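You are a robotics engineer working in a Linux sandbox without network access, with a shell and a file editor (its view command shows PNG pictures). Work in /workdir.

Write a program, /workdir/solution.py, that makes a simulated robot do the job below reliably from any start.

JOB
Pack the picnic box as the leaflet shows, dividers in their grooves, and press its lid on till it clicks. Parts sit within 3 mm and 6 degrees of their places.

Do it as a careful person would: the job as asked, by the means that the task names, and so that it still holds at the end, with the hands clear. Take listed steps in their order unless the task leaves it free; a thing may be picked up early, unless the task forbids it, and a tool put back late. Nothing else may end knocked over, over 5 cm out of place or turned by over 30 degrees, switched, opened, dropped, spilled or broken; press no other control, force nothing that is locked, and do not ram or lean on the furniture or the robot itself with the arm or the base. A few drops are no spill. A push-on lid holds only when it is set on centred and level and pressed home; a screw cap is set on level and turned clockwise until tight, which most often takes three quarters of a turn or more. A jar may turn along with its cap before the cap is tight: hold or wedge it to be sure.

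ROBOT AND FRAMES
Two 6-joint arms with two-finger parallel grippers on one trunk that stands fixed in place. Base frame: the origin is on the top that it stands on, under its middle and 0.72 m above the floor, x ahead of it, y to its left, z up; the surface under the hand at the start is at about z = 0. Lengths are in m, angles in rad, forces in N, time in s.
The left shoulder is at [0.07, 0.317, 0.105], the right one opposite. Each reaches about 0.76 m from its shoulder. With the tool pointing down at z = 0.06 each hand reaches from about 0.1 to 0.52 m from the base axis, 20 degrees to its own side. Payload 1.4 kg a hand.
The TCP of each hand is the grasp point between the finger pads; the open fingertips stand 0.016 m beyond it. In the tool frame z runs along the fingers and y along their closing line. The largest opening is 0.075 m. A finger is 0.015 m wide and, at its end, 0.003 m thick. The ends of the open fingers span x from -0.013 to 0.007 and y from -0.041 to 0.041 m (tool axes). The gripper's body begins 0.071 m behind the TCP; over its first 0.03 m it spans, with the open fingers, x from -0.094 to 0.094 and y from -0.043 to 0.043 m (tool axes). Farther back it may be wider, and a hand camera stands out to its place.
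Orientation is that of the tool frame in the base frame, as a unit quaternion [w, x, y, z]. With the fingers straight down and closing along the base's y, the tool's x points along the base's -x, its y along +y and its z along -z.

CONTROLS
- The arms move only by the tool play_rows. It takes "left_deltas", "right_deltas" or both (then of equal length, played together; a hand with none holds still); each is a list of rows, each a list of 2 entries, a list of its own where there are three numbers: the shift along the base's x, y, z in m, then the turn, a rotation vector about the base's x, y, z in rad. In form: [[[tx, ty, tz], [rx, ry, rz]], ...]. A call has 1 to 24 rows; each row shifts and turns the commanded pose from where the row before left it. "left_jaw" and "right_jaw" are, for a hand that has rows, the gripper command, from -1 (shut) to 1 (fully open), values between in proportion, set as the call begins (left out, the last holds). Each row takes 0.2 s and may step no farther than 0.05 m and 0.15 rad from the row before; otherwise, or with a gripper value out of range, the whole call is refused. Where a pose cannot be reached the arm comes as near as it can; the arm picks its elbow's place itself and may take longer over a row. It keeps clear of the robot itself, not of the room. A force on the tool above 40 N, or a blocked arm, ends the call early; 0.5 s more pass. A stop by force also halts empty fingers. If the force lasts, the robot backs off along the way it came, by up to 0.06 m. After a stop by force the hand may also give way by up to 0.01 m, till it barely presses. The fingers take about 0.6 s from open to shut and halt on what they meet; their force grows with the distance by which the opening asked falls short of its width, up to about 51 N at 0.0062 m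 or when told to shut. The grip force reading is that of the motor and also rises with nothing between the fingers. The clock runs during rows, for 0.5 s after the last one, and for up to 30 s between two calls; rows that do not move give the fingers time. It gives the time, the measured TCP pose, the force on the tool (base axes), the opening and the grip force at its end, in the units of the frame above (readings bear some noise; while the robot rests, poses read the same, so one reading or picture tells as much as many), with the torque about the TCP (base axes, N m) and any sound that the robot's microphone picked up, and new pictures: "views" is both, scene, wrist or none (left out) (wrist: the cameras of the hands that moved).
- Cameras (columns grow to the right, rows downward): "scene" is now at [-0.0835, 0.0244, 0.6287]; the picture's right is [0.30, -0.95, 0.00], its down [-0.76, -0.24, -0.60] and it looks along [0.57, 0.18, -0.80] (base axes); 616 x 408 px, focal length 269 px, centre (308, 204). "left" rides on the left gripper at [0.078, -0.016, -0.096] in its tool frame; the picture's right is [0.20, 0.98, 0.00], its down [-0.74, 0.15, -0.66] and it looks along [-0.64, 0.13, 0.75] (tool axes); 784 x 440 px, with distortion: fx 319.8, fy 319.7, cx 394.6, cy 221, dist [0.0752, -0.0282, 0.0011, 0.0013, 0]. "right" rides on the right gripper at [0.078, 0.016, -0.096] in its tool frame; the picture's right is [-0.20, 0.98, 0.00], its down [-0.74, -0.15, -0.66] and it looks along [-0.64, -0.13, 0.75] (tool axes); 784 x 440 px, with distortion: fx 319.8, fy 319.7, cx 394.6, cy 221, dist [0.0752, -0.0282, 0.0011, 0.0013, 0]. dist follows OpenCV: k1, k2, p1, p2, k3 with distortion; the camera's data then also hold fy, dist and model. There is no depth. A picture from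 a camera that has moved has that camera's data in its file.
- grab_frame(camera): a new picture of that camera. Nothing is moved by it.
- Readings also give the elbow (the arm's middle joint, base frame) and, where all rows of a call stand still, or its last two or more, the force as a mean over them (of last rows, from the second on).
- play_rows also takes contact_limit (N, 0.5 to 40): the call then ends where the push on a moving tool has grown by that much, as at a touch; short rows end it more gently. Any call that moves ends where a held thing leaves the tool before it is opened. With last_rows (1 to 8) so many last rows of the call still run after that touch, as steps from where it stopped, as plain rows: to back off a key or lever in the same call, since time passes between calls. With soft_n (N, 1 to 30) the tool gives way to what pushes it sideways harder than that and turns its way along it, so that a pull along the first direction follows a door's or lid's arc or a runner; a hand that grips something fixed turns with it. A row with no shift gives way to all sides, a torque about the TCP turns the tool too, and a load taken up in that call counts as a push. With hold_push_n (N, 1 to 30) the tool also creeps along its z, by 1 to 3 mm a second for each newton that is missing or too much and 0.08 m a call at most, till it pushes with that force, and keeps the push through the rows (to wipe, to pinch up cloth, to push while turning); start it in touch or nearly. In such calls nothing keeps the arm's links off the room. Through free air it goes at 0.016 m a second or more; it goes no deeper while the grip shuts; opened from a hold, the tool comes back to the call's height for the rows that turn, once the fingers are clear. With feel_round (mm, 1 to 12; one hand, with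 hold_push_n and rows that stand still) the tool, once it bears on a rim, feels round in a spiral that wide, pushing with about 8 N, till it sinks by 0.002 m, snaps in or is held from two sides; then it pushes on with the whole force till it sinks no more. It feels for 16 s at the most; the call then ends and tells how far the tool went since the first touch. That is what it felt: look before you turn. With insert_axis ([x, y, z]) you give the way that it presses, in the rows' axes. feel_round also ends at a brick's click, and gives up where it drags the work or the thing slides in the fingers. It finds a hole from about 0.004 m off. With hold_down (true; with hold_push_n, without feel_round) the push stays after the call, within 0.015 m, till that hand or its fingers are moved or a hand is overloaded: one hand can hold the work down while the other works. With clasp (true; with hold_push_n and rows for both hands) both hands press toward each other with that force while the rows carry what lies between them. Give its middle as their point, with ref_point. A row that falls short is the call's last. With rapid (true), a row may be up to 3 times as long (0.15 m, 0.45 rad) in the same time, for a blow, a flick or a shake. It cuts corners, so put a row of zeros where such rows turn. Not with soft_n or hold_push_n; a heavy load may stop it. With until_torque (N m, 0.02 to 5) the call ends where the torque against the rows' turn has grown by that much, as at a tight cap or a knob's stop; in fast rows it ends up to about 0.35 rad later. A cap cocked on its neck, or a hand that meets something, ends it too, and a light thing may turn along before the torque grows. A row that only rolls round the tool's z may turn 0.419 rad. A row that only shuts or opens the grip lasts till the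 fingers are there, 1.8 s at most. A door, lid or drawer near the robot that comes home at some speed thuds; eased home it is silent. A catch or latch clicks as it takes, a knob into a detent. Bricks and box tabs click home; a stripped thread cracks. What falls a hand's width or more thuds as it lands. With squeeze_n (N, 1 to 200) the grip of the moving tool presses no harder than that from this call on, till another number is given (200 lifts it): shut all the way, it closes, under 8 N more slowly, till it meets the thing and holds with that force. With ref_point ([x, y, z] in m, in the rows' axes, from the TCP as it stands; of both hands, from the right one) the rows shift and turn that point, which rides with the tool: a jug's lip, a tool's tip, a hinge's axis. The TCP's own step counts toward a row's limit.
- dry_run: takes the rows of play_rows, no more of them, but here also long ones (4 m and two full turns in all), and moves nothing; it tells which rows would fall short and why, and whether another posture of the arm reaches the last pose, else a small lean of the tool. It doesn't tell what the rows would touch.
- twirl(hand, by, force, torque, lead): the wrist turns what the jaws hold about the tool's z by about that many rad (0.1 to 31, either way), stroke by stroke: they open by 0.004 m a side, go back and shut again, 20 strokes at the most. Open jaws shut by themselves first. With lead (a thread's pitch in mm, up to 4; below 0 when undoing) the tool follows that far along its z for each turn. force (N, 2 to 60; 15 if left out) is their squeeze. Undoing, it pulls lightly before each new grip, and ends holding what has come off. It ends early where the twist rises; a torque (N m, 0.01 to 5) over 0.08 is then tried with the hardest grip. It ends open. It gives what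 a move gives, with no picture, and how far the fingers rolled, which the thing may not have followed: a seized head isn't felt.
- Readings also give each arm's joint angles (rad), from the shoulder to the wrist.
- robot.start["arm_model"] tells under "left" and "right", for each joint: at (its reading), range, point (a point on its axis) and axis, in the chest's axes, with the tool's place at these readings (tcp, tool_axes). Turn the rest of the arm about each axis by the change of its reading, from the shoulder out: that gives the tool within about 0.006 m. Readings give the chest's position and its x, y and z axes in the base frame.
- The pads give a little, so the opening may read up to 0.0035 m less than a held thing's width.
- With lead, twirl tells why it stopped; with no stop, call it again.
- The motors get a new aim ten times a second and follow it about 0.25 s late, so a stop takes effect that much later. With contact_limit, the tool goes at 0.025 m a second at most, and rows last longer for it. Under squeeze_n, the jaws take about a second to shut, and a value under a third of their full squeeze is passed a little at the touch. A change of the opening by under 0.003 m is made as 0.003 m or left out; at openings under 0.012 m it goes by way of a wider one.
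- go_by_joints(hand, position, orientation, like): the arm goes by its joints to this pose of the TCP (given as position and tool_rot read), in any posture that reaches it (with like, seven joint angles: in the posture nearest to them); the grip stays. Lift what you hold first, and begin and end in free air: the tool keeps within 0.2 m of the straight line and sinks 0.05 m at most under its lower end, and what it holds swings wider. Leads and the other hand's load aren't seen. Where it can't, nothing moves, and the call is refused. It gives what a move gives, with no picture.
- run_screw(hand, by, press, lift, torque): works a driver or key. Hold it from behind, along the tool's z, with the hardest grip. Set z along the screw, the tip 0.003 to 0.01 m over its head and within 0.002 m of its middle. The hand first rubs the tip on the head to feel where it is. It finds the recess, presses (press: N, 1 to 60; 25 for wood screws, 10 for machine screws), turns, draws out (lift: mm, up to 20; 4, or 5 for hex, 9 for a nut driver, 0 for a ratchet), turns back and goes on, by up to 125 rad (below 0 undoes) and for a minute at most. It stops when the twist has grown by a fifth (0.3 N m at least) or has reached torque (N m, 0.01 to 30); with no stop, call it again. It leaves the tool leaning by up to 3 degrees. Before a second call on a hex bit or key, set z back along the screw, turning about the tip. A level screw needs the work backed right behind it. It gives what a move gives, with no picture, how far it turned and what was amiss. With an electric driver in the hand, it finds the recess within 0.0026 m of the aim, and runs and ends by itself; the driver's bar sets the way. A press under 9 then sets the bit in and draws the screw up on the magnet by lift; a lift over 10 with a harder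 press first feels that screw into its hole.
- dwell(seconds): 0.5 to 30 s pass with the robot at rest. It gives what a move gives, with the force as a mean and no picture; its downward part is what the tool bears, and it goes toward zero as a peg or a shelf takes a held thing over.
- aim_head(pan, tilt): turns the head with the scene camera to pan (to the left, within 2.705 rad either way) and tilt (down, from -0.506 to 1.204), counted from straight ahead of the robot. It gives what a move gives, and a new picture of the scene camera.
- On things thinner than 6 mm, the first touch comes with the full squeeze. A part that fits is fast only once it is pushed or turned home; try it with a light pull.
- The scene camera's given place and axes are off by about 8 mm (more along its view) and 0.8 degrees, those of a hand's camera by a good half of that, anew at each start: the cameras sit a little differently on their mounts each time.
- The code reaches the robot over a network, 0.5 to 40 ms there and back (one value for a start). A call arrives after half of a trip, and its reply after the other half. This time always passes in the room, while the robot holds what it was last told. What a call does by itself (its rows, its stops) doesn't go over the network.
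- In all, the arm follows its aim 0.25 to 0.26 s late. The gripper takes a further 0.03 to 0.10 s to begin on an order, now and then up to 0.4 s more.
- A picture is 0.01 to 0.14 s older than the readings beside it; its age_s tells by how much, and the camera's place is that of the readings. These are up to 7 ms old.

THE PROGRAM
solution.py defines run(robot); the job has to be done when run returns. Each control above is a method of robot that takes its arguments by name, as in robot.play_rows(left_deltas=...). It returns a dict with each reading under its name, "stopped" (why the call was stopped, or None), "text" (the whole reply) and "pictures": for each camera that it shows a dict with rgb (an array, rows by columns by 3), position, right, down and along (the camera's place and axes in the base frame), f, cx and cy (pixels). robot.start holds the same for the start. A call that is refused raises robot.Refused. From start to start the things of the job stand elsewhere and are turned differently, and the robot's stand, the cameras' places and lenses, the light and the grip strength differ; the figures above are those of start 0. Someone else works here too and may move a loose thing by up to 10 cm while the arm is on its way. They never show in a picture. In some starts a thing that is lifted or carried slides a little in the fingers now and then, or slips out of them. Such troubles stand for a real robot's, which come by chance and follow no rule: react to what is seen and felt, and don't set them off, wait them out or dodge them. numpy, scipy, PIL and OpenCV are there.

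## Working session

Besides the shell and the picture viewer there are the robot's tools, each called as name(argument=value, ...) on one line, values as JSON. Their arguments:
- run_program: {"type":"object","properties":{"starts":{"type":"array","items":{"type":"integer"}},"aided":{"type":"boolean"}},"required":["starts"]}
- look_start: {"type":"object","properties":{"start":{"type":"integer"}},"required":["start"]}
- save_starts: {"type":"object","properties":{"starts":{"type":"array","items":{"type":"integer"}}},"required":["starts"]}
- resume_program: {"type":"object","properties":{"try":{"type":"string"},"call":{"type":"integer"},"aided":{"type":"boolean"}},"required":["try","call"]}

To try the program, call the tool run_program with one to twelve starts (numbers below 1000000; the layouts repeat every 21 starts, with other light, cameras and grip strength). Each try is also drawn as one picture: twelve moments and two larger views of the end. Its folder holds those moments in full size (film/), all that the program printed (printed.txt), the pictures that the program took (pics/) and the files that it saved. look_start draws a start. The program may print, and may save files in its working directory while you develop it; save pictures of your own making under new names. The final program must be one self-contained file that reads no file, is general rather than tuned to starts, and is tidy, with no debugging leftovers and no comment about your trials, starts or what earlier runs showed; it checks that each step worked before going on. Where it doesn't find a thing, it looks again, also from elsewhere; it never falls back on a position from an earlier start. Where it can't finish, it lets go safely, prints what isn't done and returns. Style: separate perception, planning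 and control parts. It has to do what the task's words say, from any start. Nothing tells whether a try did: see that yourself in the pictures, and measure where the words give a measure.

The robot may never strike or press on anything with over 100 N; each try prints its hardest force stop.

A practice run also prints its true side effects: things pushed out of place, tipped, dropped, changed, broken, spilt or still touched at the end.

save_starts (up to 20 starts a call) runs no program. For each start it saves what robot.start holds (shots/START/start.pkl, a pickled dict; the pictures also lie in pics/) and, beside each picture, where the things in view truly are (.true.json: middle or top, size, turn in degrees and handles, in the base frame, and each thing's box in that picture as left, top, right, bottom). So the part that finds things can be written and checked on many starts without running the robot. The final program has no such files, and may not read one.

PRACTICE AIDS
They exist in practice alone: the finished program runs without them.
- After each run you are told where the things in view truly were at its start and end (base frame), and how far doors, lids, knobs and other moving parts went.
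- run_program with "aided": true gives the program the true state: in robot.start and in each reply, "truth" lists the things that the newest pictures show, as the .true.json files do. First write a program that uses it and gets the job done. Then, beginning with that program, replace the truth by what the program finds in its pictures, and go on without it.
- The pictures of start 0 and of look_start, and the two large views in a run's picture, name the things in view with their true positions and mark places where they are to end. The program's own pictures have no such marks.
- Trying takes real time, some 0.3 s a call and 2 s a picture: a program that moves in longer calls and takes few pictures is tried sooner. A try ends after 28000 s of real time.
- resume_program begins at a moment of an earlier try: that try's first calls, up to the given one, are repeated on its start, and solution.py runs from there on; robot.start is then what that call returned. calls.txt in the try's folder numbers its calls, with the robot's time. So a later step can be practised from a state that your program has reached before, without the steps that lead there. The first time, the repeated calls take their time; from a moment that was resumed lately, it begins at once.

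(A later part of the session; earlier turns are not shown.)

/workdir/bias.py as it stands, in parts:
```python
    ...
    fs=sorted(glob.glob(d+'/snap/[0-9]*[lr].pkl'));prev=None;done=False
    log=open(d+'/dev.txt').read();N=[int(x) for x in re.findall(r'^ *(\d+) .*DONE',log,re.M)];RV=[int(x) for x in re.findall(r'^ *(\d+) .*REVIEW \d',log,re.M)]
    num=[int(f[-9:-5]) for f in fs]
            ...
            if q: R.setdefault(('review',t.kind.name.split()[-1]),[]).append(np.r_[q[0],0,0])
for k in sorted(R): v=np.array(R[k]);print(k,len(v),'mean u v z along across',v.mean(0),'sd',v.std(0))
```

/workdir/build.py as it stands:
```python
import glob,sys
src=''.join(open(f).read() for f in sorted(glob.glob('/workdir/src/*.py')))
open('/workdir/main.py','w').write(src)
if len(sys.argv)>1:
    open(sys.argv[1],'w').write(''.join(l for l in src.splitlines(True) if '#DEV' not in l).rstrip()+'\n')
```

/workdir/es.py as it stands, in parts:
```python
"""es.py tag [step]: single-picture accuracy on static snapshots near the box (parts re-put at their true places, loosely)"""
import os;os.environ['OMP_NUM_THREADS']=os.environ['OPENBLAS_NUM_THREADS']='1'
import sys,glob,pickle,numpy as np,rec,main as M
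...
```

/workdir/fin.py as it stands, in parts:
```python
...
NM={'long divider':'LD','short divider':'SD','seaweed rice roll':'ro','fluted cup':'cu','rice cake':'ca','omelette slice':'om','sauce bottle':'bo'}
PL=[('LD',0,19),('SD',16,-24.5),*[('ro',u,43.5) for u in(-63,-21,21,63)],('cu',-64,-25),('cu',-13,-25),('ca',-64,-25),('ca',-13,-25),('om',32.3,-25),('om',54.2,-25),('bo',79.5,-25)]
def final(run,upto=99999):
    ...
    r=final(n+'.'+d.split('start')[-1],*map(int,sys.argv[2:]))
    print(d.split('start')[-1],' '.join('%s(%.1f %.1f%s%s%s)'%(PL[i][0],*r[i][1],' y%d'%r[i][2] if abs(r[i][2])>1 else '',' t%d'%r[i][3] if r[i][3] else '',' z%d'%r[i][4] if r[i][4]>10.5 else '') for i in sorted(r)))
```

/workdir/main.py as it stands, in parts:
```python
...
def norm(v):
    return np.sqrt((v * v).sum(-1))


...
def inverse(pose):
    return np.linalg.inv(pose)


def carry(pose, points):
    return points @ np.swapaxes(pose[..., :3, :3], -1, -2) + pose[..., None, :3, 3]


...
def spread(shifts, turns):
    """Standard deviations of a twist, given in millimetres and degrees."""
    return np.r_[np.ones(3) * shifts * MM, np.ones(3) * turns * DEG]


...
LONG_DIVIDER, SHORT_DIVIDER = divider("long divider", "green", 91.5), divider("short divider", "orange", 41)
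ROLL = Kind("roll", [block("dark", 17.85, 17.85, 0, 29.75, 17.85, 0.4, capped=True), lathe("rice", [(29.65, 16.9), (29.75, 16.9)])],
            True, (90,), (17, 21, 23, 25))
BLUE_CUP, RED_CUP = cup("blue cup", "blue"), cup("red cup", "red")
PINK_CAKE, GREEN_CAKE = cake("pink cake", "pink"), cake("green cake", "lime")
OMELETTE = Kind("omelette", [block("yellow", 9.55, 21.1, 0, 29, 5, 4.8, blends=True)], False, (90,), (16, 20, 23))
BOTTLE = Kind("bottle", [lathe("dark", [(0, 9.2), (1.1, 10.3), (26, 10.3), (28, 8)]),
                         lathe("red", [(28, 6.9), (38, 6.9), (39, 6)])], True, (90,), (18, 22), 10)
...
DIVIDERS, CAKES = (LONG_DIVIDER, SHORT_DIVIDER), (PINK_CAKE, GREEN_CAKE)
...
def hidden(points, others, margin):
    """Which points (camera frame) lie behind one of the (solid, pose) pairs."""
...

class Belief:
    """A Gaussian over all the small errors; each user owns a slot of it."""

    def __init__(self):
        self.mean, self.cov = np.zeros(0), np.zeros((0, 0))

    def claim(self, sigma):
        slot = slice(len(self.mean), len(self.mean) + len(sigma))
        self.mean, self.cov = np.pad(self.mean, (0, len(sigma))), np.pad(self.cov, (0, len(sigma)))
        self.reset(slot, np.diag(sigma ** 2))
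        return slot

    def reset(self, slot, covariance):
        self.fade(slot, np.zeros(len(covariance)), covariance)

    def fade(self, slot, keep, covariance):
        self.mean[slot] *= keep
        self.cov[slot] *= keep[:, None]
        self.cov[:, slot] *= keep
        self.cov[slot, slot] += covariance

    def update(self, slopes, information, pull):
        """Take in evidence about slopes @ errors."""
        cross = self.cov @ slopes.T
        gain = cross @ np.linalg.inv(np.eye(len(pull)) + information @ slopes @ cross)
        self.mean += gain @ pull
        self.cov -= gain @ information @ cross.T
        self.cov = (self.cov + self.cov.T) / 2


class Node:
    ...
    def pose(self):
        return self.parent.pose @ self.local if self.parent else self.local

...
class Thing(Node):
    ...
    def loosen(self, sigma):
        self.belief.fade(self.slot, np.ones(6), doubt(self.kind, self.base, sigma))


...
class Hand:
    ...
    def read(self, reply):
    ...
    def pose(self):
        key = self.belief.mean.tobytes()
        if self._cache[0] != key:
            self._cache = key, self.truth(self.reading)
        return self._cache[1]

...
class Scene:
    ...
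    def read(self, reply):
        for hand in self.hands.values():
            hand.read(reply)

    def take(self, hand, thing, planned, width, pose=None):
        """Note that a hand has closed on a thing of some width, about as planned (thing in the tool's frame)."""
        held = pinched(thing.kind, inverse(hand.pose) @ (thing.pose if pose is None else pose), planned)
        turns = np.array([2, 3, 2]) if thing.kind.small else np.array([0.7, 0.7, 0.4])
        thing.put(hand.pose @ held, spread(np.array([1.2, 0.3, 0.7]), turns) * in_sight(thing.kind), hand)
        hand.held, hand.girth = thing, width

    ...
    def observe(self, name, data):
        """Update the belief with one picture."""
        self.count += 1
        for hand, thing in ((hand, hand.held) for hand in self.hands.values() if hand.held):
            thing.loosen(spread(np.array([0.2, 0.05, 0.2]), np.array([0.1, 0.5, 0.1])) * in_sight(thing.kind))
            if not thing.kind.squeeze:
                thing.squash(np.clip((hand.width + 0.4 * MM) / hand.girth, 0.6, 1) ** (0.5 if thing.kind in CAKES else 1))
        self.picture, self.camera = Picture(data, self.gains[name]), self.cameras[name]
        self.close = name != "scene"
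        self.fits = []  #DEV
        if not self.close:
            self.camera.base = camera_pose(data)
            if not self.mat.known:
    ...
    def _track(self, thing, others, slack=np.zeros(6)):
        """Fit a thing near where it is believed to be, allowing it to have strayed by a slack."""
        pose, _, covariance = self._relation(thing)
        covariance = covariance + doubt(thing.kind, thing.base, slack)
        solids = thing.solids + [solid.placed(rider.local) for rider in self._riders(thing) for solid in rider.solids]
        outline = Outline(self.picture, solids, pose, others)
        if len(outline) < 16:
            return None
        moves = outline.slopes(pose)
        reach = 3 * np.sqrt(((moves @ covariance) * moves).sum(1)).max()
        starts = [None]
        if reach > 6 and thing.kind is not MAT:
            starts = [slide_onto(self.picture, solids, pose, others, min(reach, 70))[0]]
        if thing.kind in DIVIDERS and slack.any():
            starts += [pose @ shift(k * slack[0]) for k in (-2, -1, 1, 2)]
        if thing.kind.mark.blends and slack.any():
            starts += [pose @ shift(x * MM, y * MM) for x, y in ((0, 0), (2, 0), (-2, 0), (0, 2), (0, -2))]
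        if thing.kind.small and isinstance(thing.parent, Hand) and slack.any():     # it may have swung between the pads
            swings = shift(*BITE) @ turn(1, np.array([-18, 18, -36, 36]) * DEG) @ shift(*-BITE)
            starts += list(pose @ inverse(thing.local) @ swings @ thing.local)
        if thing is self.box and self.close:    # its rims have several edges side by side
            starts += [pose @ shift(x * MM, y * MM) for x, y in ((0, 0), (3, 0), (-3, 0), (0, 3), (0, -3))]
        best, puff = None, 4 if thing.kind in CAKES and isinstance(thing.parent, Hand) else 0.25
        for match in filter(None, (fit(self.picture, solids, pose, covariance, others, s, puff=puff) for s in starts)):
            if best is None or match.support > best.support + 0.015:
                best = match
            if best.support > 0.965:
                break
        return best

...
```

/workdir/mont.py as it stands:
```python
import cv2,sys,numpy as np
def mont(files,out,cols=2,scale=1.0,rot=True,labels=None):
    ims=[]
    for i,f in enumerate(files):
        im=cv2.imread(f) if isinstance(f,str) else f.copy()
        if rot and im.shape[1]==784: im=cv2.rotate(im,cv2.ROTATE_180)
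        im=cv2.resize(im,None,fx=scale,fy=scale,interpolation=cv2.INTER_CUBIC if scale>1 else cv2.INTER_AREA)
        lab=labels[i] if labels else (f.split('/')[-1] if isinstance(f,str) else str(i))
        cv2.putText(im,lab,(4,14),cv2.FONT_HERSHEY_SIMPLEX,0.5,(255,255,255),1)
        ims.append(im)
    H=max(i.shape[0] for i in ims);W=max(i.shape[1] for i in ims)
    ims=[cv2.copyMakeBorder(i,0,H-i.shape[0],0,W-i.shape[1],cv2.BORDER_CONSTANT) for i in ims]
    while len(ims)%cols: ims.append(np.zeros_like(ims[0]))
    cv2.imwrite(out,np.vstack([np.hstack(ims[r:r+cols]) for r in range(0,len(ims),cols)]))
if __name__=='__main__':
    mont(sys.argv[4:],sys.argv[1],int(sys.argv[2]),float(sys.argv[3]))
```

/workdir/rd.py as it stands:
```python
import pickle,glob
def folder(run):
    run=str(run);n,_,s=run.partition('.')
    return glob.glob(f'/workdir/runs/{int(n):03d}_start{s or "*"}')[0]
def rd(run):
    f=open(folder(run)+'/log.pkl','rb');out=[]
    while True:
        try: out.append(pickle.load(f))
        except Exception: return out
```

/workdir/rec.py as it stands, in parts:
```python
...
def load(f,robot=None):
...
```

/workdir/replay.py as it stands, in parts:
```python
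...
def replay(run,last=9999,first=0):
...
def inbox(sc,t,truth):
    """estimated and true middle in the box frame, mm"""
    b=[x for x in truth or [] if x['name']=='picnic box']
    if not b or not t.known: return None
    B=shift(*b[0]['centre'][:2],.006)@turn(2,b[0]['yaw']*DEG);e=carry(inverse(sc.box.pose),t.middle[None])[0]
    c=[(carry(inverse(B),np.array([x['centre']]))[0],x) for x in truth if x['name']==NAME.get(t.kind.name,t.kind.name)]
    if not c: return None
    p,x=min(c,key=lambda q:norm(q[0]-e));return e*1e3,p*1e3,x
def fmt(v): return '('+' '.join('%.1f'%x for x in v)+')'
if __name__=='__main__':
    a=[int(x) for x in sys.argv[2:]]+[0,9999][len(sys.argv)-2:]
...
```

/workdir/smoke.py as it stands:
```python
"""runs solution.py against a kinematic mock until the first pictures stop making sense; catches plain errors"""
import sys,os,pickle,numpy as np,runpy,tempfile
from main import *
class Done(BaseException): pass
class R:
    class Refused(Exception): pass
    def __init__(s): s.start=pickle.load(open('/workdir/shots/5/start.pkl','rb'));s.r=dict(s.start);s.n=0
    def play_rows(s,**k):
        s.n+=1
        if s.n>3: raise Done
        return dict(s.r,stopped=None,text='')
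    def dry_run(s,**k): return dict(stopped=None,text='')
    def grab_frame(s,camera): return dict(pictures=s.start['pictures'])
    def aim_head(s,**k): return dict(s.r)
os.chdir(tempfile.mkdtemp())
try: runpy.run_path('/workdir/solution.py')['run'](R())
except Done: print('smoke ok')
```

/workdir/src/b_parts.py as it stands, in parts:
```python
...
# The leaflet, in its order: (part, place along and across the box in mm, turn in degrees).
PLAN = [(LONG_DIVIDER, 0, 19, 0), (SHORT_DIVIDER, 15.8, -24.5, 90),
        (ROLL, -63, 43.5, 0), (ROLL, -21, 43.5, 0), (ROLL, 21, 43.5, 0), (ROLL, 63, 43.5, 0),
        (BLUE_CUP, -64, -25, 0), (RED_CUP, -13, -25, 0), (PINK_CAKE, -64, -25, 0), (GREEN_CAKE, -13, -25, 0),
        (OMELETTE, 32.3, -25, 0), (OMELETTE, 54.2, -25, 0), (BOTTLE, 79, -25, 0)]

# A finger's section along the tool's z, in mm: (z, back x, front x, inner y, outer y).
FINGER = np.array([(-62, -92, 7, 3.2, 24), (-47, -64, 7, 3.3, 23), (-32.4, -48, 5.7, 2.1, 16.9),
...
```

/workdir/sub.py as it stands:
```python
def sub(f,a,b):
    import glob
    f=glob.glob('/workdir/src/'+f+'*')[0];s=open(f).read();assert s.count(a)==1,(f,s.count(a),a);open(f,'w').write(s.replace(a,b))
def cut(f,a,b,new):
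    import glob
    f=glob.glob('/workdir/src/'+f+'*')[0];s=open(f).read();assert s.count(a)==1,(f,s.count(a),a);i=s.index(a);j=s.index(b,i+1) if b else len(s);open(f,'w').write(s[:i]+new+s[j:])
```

```bash
cd /workdir && cat > er.py <<'EOF'
"""er.py kinds variants.. : replay each pick-to-release and give the held estimate's error at release"""
import os;os.environ['OMP_NUM_THREADS']=os.environ['OPENBLAS_NUM_THREADS']='1'
import sys,re,multiprocessing as mp
from replay import *
np.set_printoptions(linewidth=200,suppress=True,precision=2)
J=[]
for d in sorted(glob.glob('runs/035_start*')):
    cp=0
    for l in open(d+'/dev.txt'):
        w=l.split()
        if w[3]=='===': cp=int(w[0])
        if w[3]=='DONE' and 'inf' not in l and any(k in l for k in sys.argv[1].split(',')): J.append(('35.'+d.split('start')[-1],cp,int(w[0])))
def job(a):
    (run,cp,end),var=a;exec(var,M.__dict__);out=None
    try:
        for n,nm,sc,truth in replay(run,end-1,cp):
            t=sc.hands[nm].held if nm!='scene' else None
            q=t and inbox(sc,t,truth)
            if q:
                s=(q[1]/1e3-carry(inverse(sc.box.pose),sc.camera.pose[None,:3,3])[0])[:2];s/=norm(s);e=q[0]-q[1];out=t.kind.name.split()[-1],np.r_[e,e[:2]@s,s[0]*e[1]-s[1]*e[0]]
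    except Exception as x: print(run,cp,repr(x))
    return out
if __name__=='__main__':
  for var in sys.argv[2:]:
    with mp.Pool(2) as p: R=[r for r in p.map(job,[(j,var) for j in J],1) if r and norm(r[1][:3])<7]
    for k in dict.fromkeys(r[0] for r in R):
        v=np.array([r[1] for r in R if r[0]==k]);print(var,k,len(v),'mean u v z along across',v.mean(0),'sd',v.std(0),flush=True)
EOF
python3 - <<'EOF'
from sub import *
sub('d','best, puff = None, 4 if thing.kind in CAKES and isinstance(thing.parent, Hand) else 0.25','best, puff = None, 0.25 if not isinstance(thing.parent, Hand) else 4 if thing.kind in CAKES else PUFF')
sub('d','thing.loosen(spread(np.array([0.2, 0.05, 0.2]), np','thing.loosen(spread(np.array([CREEP, 0.05, 0.2]), np')
sub('d','spread(np.array([1.2, 0.3, 0.7]), turns)','spread(np.array([TAKE, 0.3, 0.7]), turns)')
sub('d','class Belief:','PUFF, CREEP, TAKE = 0.25, 0.2, 1.2\n\n\nclass Belief:')
EOF
python3 build.py; time python3 er.py roll "PUFF=.25" "PUFF=1"
```

```text
PUFF=.25 roll 44 mean u v z along across [ 0.03  0.86 -0.38  0.82  0.14] sd [0.53 0.76 0.4  0.7  0.64]
PUFF=1 roll 44 mean u v z along across [ 0.02  0.82 -0.33  0.77  0.14] sd [0.56 0.79 0.45 0.76 0.64]
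real	3m47.022s
user	7m20.469s
sys	0m3.091s
```

```bash
cd /workdir; ls start0/pics shots/5/pics; python3 -c "
import json;d=json.load(open('shots/5/pics/000_scene.true.json'));print(d.keys());print([t for t in d['things'] if 'box' in t['name'] or 'divider' in t['name']]);print({k:v for k,v in d.items() if k!='things'})"
```

```text
shots/5/pics:
000_left.json
000_left.png
000_left.true.json
000_right.json
000_right.png
000_right.true.json
000_scene.json
000_scene.png
000_scene.true.json

start0/pics:
000_left.json
000_left.png
000_right.json
000_right.png
000_scene.json
000_scene.png
dict_keys(['time_s', 'things'])
[{'name': 'long divider', 'centre': [0.445, -0.325, 0.026], 'size': [0.183, 0.003, 0.034], 'yaw': -90.0, 'tilt': 0, 'foot_top_z': [0.009, 0.043], 'box': [382, 130, 447, 139]}, {'name': 'short divider', 'centre': [0.405, -0.325, 0.026], 'size': [0.082, 0.003, 0.034], 'yaw': -90.0, 'tilt': 0, 'foot_top_z': [0.009, 0.043], 'box': [402, 141, 433, 149]}, {'name': 'picnic box', 'centre': [0.36, -0.102, 0.019], 'size': [0.19, 0.138, 0.026], 'yaw': -90.0, 'tilt': 0, 'foot_top_z': [0.006, 0.032], 'box': [304, 140, 379, 188]}]
{'time_s': 0.0}
```

View /workdir/start0/pics/000_scene.png

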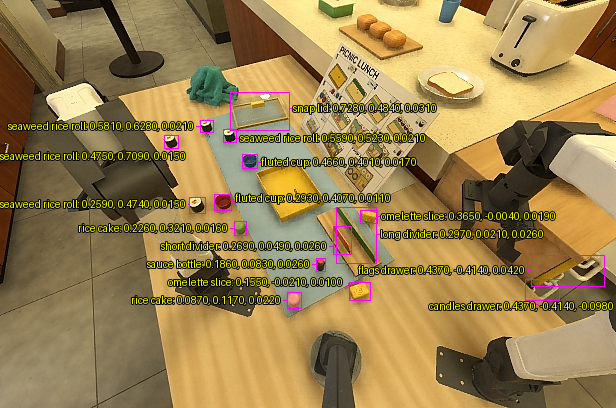

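```bash
cd /workdir && cat rect.py | head -30; cat > a.py <<'EOF'
import os;os.environ['OMP_NUM_THREADS']='1'
import glob,rec,sys
from main import *
from mont import mont
S=[]
P=np.array([[x,0,z] for x in(.035,.165) for z in(.01,.1)])
for f in sorted(glob.glob('runs/03[45]_start*/snap/[0-9]*[lr].pkl')):
    if int(f[-9:-5])>130: continue
    try: sc,nm,data,tr=rec.load(f)
    except Exception: continue
    if not sc.leaflet.known: continue
    q=carry(inverse(sc.cameras[nm].pose)@sc.leaflet.pose,P)
    if (q[:,2]>.05).all() and (abs(q[:,0]/q[:,2])<1.1).all() and (abs(q[:,1]/q[:,2])<.62).all():
        sc.camera=sc.cameras[nm];G=carry(inverse(sc.camera.pose)@sc.leaflet.pose,np.array([[x,-.003,z] for x in np.linspace(.04,.16,8) for z in np.linspace(.02,.09,6)]))
        h=hidden(G,[(s,inverse(sc.camera.pose)@sc.hands[nm].pose) for s in sc.hands[nm].solids],.003).mean()
        u=q[:,:2]/q[:,2:]*320;a=cv2.contourArea(u[[0,1,3,2]].astype('f4'))
        if h<.15: S.append((a,h,f))
S.sort(reverse=True);print(len(S),S[:8])
ims=[cv2.cvtColor(rec.load(f)[2]['rgb'],cv2.COLOR_RGB2BGR) for a,h,f in S[:4]]
mont(ims,'v/a.png',2,1)
import pickle;pickle.dump(S,open('ev/leaf.pkl','wb'))
EOF
python3 a.py
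```

```text
from dev import *
P='runs/005_start5/pics/'
def load(n):
    p=json.load(open(P+n+'_right.json'));im=cv2.imread(P+n+'_right.png')
    K=np.array([[p['f'],0,p['cx']],[0,p['fy'],p['cy']],[0,0,1]]);return im,K,np.array(p['dist'])
S=6
def warp(im,K,D,H):
    u,v=np.meshgrid(np.arange(220*S)/S-110,85-np.arange(170*S)/S)
    X=np.stack([u,v,np.ones_like(u)],-1)@H.T
    X=X/X[...,2:]
    uv=cv2.projectPoints(X.reshape(-1,1,3),np.zeros(3),np.zeros(3),K,D)[0].reshape(u.shape+(2,)).astype('f4')
    return cv2.remap(im,uv[...,0],uv[...,1],cv2.INTER_LANCZOS4),cv2.remap(np.ones(im.shape[:2],'f4'),uv[...,0],uv[...,1],cv2.INTER_LINEAR)
im,K,D=load('007')
c=np.array([[1158-784,700-440],[1361-784,690-440],[1402-784,866-440],[1160-784,863-440]],float); c=[783,439]-c
W=np.array([[-98.5,72.5],[98.5,72.5],[98.5,-72.5],[-98.5,-72.5]])
x=cv2.undistortPoints(c.reshape(-1,1,2),K,D).reshape(-1,2)
H=cv2.getPerspectiveTransform(W.astype('f4'),x.astype('f4'))
for it in range(3):
    w,_=warp(im,K,D,H); g=cv2.GaussianBlur(w[...,0].astype('f4'),(0,0),1.5)
    lines=[]
    for side in range(4):
        pts=[]
        for t in np.linspace(-0.85,0.85,60):
            s=np.arange(-4,5,0.1)
            if side==0: u,v=t*98+0*s,72.5+s
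            if side==1: u,v=98.5+s,t*72+0*s
            if side==2: u,v=t*98+0*s,-72.5-s
            if side==3: u,v=-98.5-s,t*72+0*s
            pr=cv2.remap(g,((u+110)*S).astype('f4')[None],((85-v)*S).astype('f4')[None],cv2.INTER_LINEAR)[0]
            k=np.argmax(np.gradient(pr)); pts.append((u[k],v[k]))
10 [(20511.07095730587, np.float64(0.125), 'runs/034_start69/snap/0128l.pkl'), (20372.058185099508, np.float64(0.041666666666666664), 'runs/035_start90/snap/0023l.pkl'), (17712.953046078874, np.float64(0.0625), 'runs/035_start84/snap/0023l.pkl'), (16849.75020008767, np.float64(0.125), 'runs/034_start70/snap/0051l.pkl'), (12327.448535611486, np.float64(0.0), 'runs/035_start95/snap/0052l.pkl'), (12259.077184276219, np.float64(0.0625), 'runs/035_start93/snap/0058l.pkl'), (11481.203971909039, np.float64(0.0), 'runs/035_start89/snap/0055r.pkl'), (3703.956151109305, np.float64(0.0), 'runs/035_start94/snap/0117l.pkl')]
```

View /workdir/v/a.png

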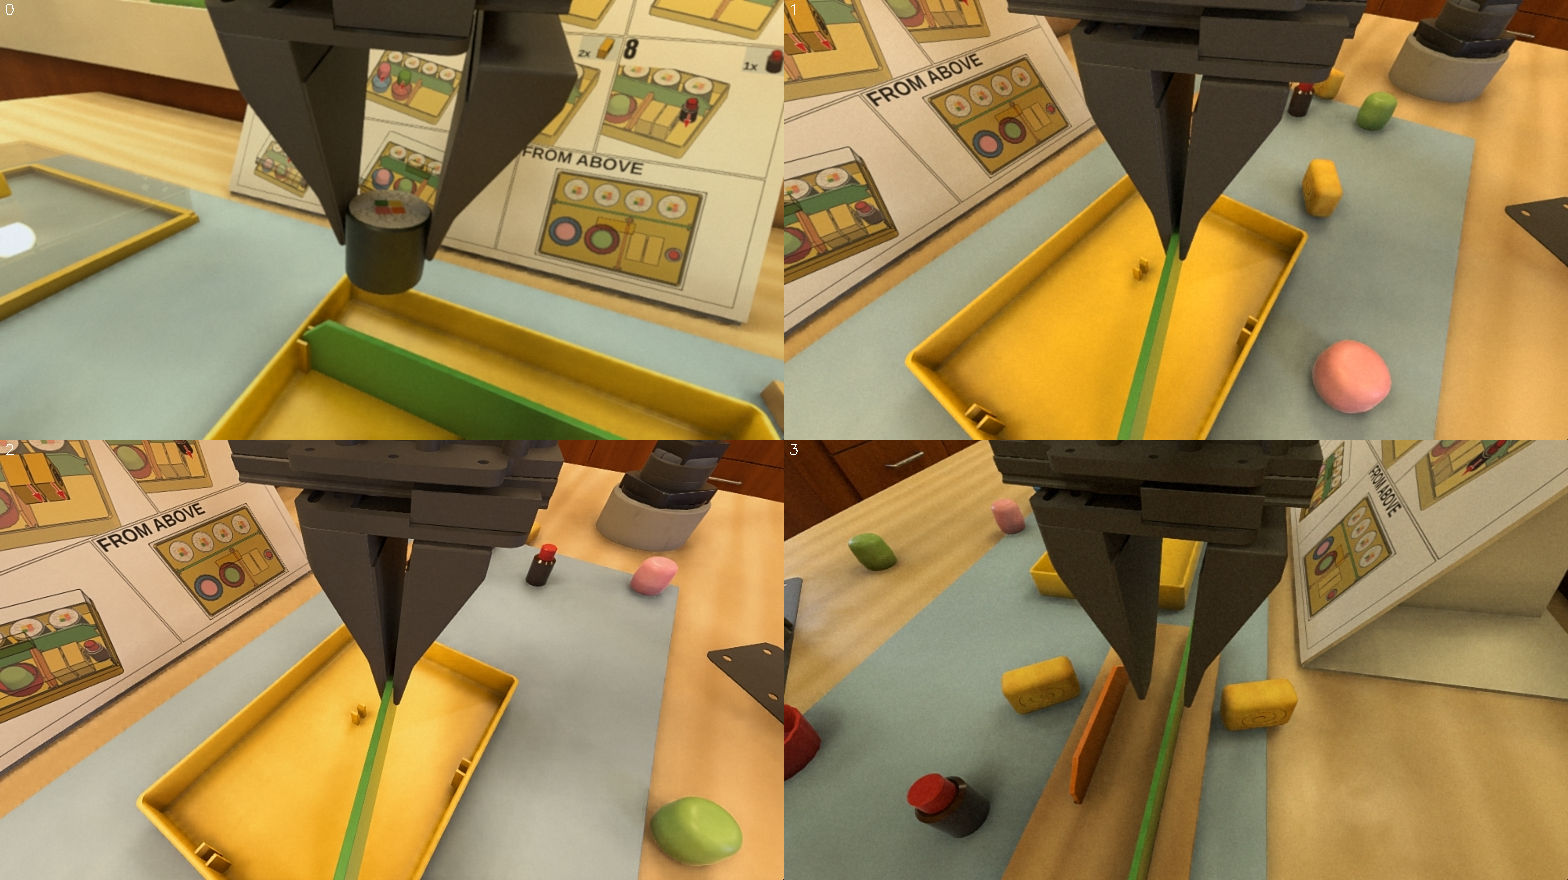

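```bash
cd /workdir && sed -n 30,80p rect.py; python3 rect.py | tail -20; ls -lt v | head -4
```

```text
            k=np.argmax(np.gradient(pr)); pts.append((u[k],v[k]))
        l=cv2.fitLine(np.array(pts,'f4'),cv2.DIST_HUBER,0,0.01,0.01).ravel()
        lines.append(np.cross([l[2],l[3],1],[l[2]+l[0],l[3]+l[1],1]))
    cs=[np.cross(lines[i-1],lines[i]) for i in range(4)];cs=np.array([c[:2]/c[2] for c in cs]);print(cs.round(2).tolist())
    H=H@cv2.getPerspectiveTransform((W+np.sign(W)*0.4).astype('f4'),cs.astype('f4'))
w,_=warp(im,K,D,H); ref=w.copy()
w=cv2.normalize(w,None,0,255,cv2.NORM_MINMAX)
for u in range(-100,101,10):
    cv2.line(w,((u+110)*S,0),((u+110)*S,12),(0,0,255),1);cv2.putText(w,str(u),((u+110)*S-12,26),0,0.4,(0,0,0),1)
for v in range(-80,81,10):
    cv2.line(w,(0,(85-v)*S),(12,(85-v)*S),(0,0,255),1);cv2.putText(w,str(v),(14,(85-v)*S+4),0,0.4,(0,0,0),1)
cv2.imwrite('v/a.png',w); cv2.imwrite('v/plan.png',ref)
cs=np.array([[46,50],[1277,51],[1248,943],[48,943]])/S; cs=np.c_[cs[:,0]-110,85-cs[:,1]]
H=H@cv2.getPerspectiveTransform(W.astype('f4'),cs.astype('f4'))
def prof(g,u,v): return cv2.remap(g,((u+110)*S).astype('f4')[None],((85-v)*S).astype('f4')[None],cv2.INTER_LINEAR)[0]
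for it in range(3):
    w,_=warp(im,K,D,H); g=cv2.GaussianBlur(w[...,1].astype('f4'),(0,0),1.5)
    lines=[]
    for side in range(4):
        pts=[]
        for t in np.linspace(-0.85,0.85,60):
            s=np.arange(-1.5,1.5,0.02)
            if side==0: u,v=t*98+0*s,72.5+s
            if side==1: u,v=98.5+s,t*72+0*s
            if side==2: u,v=t*98+0*s,-72.5-s
            if side==3: u,v=-98.5-s,t*72+0*s
            k=np.argmin(prof(g,u,v)); pts.append((u[k],v[k]))
        l=cv2.fitLine(np.array(pts,'f4'),cv2.DIST_HUBER,0,0.01,0.01).ravel()
        lines.append(np.cross([l[2],l[3],1],[l[2]+l[0],l[3]+l[1],1]))
    cs=[np.cross(lines[i-1],lines[i]) for i in range(4)];cs=np.array([c[:2]/c[2] for c in cs]);print(cs.round(2).tolist())
    H=H@cv2.getPerspectiveTransform(W.astype('f4'),cs.astype('f4'))
w,_=warp(im,K,D,H); g=cv2.GaussianBlur(w[...,1].astype('f4'),(0,0),1.0)
def circ(c,r,mode='min'):
    c=np.array(c,float)
    for it in range(3):
        pts=[]
        for a in np.linspace(0,2*np.pi,72,endpoint=False):
            s=np.arange(r-2,r+2,0.05);u=c[0]+s*np.cos(a);v=c[1]+s*np.sin(a);k=np.argmin(prof(g,u,v));pts.append((u[k],v[k]))
        pts=np.array(pts);x=np.linalg.lstsq(np.c_[2*pts,np.ones(len(pts))],(pts**2).sum(1),rcond=None)[0];c=x[:2];r=np.sqrt(x[2]+c@c)
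    return c.round(2),round(r,2)
for u in(-63,-21,21,63):print('roll',circ((u,43),17.5))
print('cup',circ((-64,-25),23),circ((-13,-25),23),'cake',circ((-64,-25),14.5),circ((-13,-25),14.5),'bottle',circ((80,-25),10),circ((80,-25),6.5))
from scipy.signal import find_peaks
s=np.arange(-100,100,0.05)
for v in(-25,-35,-55,4,12,22,-63):
    p=np.mean([prof(g,s,s*0+v+d) for d in(-1,0,1)],0);print('v',v,s[find_peaks(-p,prominence=6)[0]].round(1))
s=np.arange(-75,75,0.05)
for u in(33,55,-20,-90,90,0):
    p=np.mean([prof(g,s*0+u+d,s) for d in(-.5,0,.5)],0);print('u',u,s[find_peaks(-p,prominence=6)[0]].round(1))
w=cv2.normalize(w,None,0,255,cv2.NORM_MINMAX)
cv2.imwrite('v/a.png',w)
roll (array([62.69, 43.78]), np.float64(17.64))
cup (array([-63.95, -25.12]), np.float64(22.3)) (array([-12.9 , -25.14]), np.float64(22.02)) cake (array([-63.78, -25.1 ]), np.float64(14.82)) (array([-12.81, -24.69]), np.float64(16.97)) bottle (array([ 80.03, -24.9 ]), np.float64(10.22)) (array([ 79.68, -25.6 ]), np.float64(5.8))
v -25 [-98.5 -92.2 -86.2 -78.7 -49.  -42.  -34.7 -29.7   9.   14.8  17.5  22.8
  42.2  44.1  63.6  69.1  85.3  88.3  92.   98.6]
v -35 [-98.4 -92.  -84.2 -75.9 -51.9 -44.  -32.8 -26.2   6.8  14.8  17.5  22.7
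  42.3  44.2  63.7  79.1  92.   98.5]
v -55 [-98.5 -92.2  14.8  17.2  59.3  92.   98.6]
v 4 [-98.7 -92.  -24.7  15.   17.2  24.8  47.8  92.   98.6]
v 12 [-98.7 -92.7  11.6  14.5  18.   53.3  92.   98.5]
v 22 [-98.5 -91.9 -48.7  47.   87.3  92.3  98.5]
v -63 [-98.5 -92.   11.5  14.5  17.7  20.1  92.   98.5]
u 33 [-72.5 -66.  -46.2  -3.9  17.7  20.3  30.8  40.   44.1  50.1  56.8  66.5
  72.6]
u 55 [-72.5 -66.  -46.2  -4.   17.6  20.1  28.3  35.6  39.5  49.1  53.7  59.3
  66.3  72.3]
u -20 [-72.5 -66.  -46.4 -39.9  -7.9  -3.9   7.8  17.7  20.3  26.5  40.5  47.
  61.5  66.3  72.5]
u -90 [-72.5 -68.4 -65.7  15.2  17.6  20.3  23.1  65.6  72.5]
u 90 [-72.5 -68.4 -65.9 -22.4  14.   17.2  20.5  23.   65.7  72.3]
u 0 [-72.5 -66.2 -43.  -15.2  -7.5   8.   17.8  20.1  66.6  72.6]
total 69780
-rw-r--r-- 1 agent agent  1138831 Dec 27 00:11 a.png
-rw-r--r-- 1 agent agent  1137692 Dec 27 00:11 plan.png
-rw-r--r-- 1 agent agent  1202500 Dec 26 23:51 c.png
```

```bash
cd /workdir && python3 - <<'EOF'
from sub import *
sub('d','best, puff = None, 0.25 if not isinstance(thing.parent, Hand) else 4 if thing.kind in CAKES else PUFF','best, puff = None, 4 if thing.kind in CAKES and isinstance(thing.parent, Hand) else 0.25')
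sub('d','[CREEP, 0.05, 0.2]','[0.2, 0.05, 0.2]')
sub('d','[TAKE, 0.3, 0.7]','[1.2, 0.3, 0.7]')
sub('d','PUFF, CREEP, TAKE = 0.25, 0.2, 1.2\n\n\n','')
cut('b','PLAN = [','# A finger','''PLAN = [(LONG_DIVIDER, 0, 19, 0), (SHORT_DIVIDER, 15.8, -24.5, 90),
        (ROLL, -63, 44.2, 0), (ROLL, -21, 44.2, 0), (ROLL, 21, 44.2, 0), (ROLL, 63, 44.2, 0),
        (BLUE_CUP, -63.8, -24.8, 0), (RED_CUP, -12.8, -24.8, 0), (PINK_CAKE, -63.8, -24.8, 0), (GREEN_CAKE, -12.8, -24.8, 0),
        (OMELETTE, 32.1, -24.8, 0), (OMELETTE, 54, -24.8, 0), (BOTTLE, 79.2, -24.8, 0)]

''')
s=open('fin.py').read()
s=s.replace("(u,43.5)","(u,43.8)").replace("('ro',u,43.5)","('ro',u,43.8)").replace("('om',32.3,-25),('om',54.2,-25),('bo',79.5,-25)","('om',32.5,-25),('om',53.9,-25),('bo',80,-25)").replace("if r[i][4]>10.5 else","if r[i][4]>10.5+4*(PL[i][0]=='ca') else")
open('fin.py','w').write(s)
EOF
python3 build.py && python3 smoke.py && (time python3 t_scene.py 0 5 9 11 13 17 2>&1 | tail -8)
```

```text
smoke ok
0 2.9s err 2.5  (5) | left: []
5 6.0s err 3.7  (6) | left: []
9 3.7s err 2.0  (4) | left: []
11 3.9s err 2.3  (8) | left: []
13 3.4s err 2.7  (13) | left: []
17 5.5s err 2.2  (5) -roll !omelette(102,0) | left: []
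real	0m26.463s
user	0m26.889s
sys	0m0.351s
```

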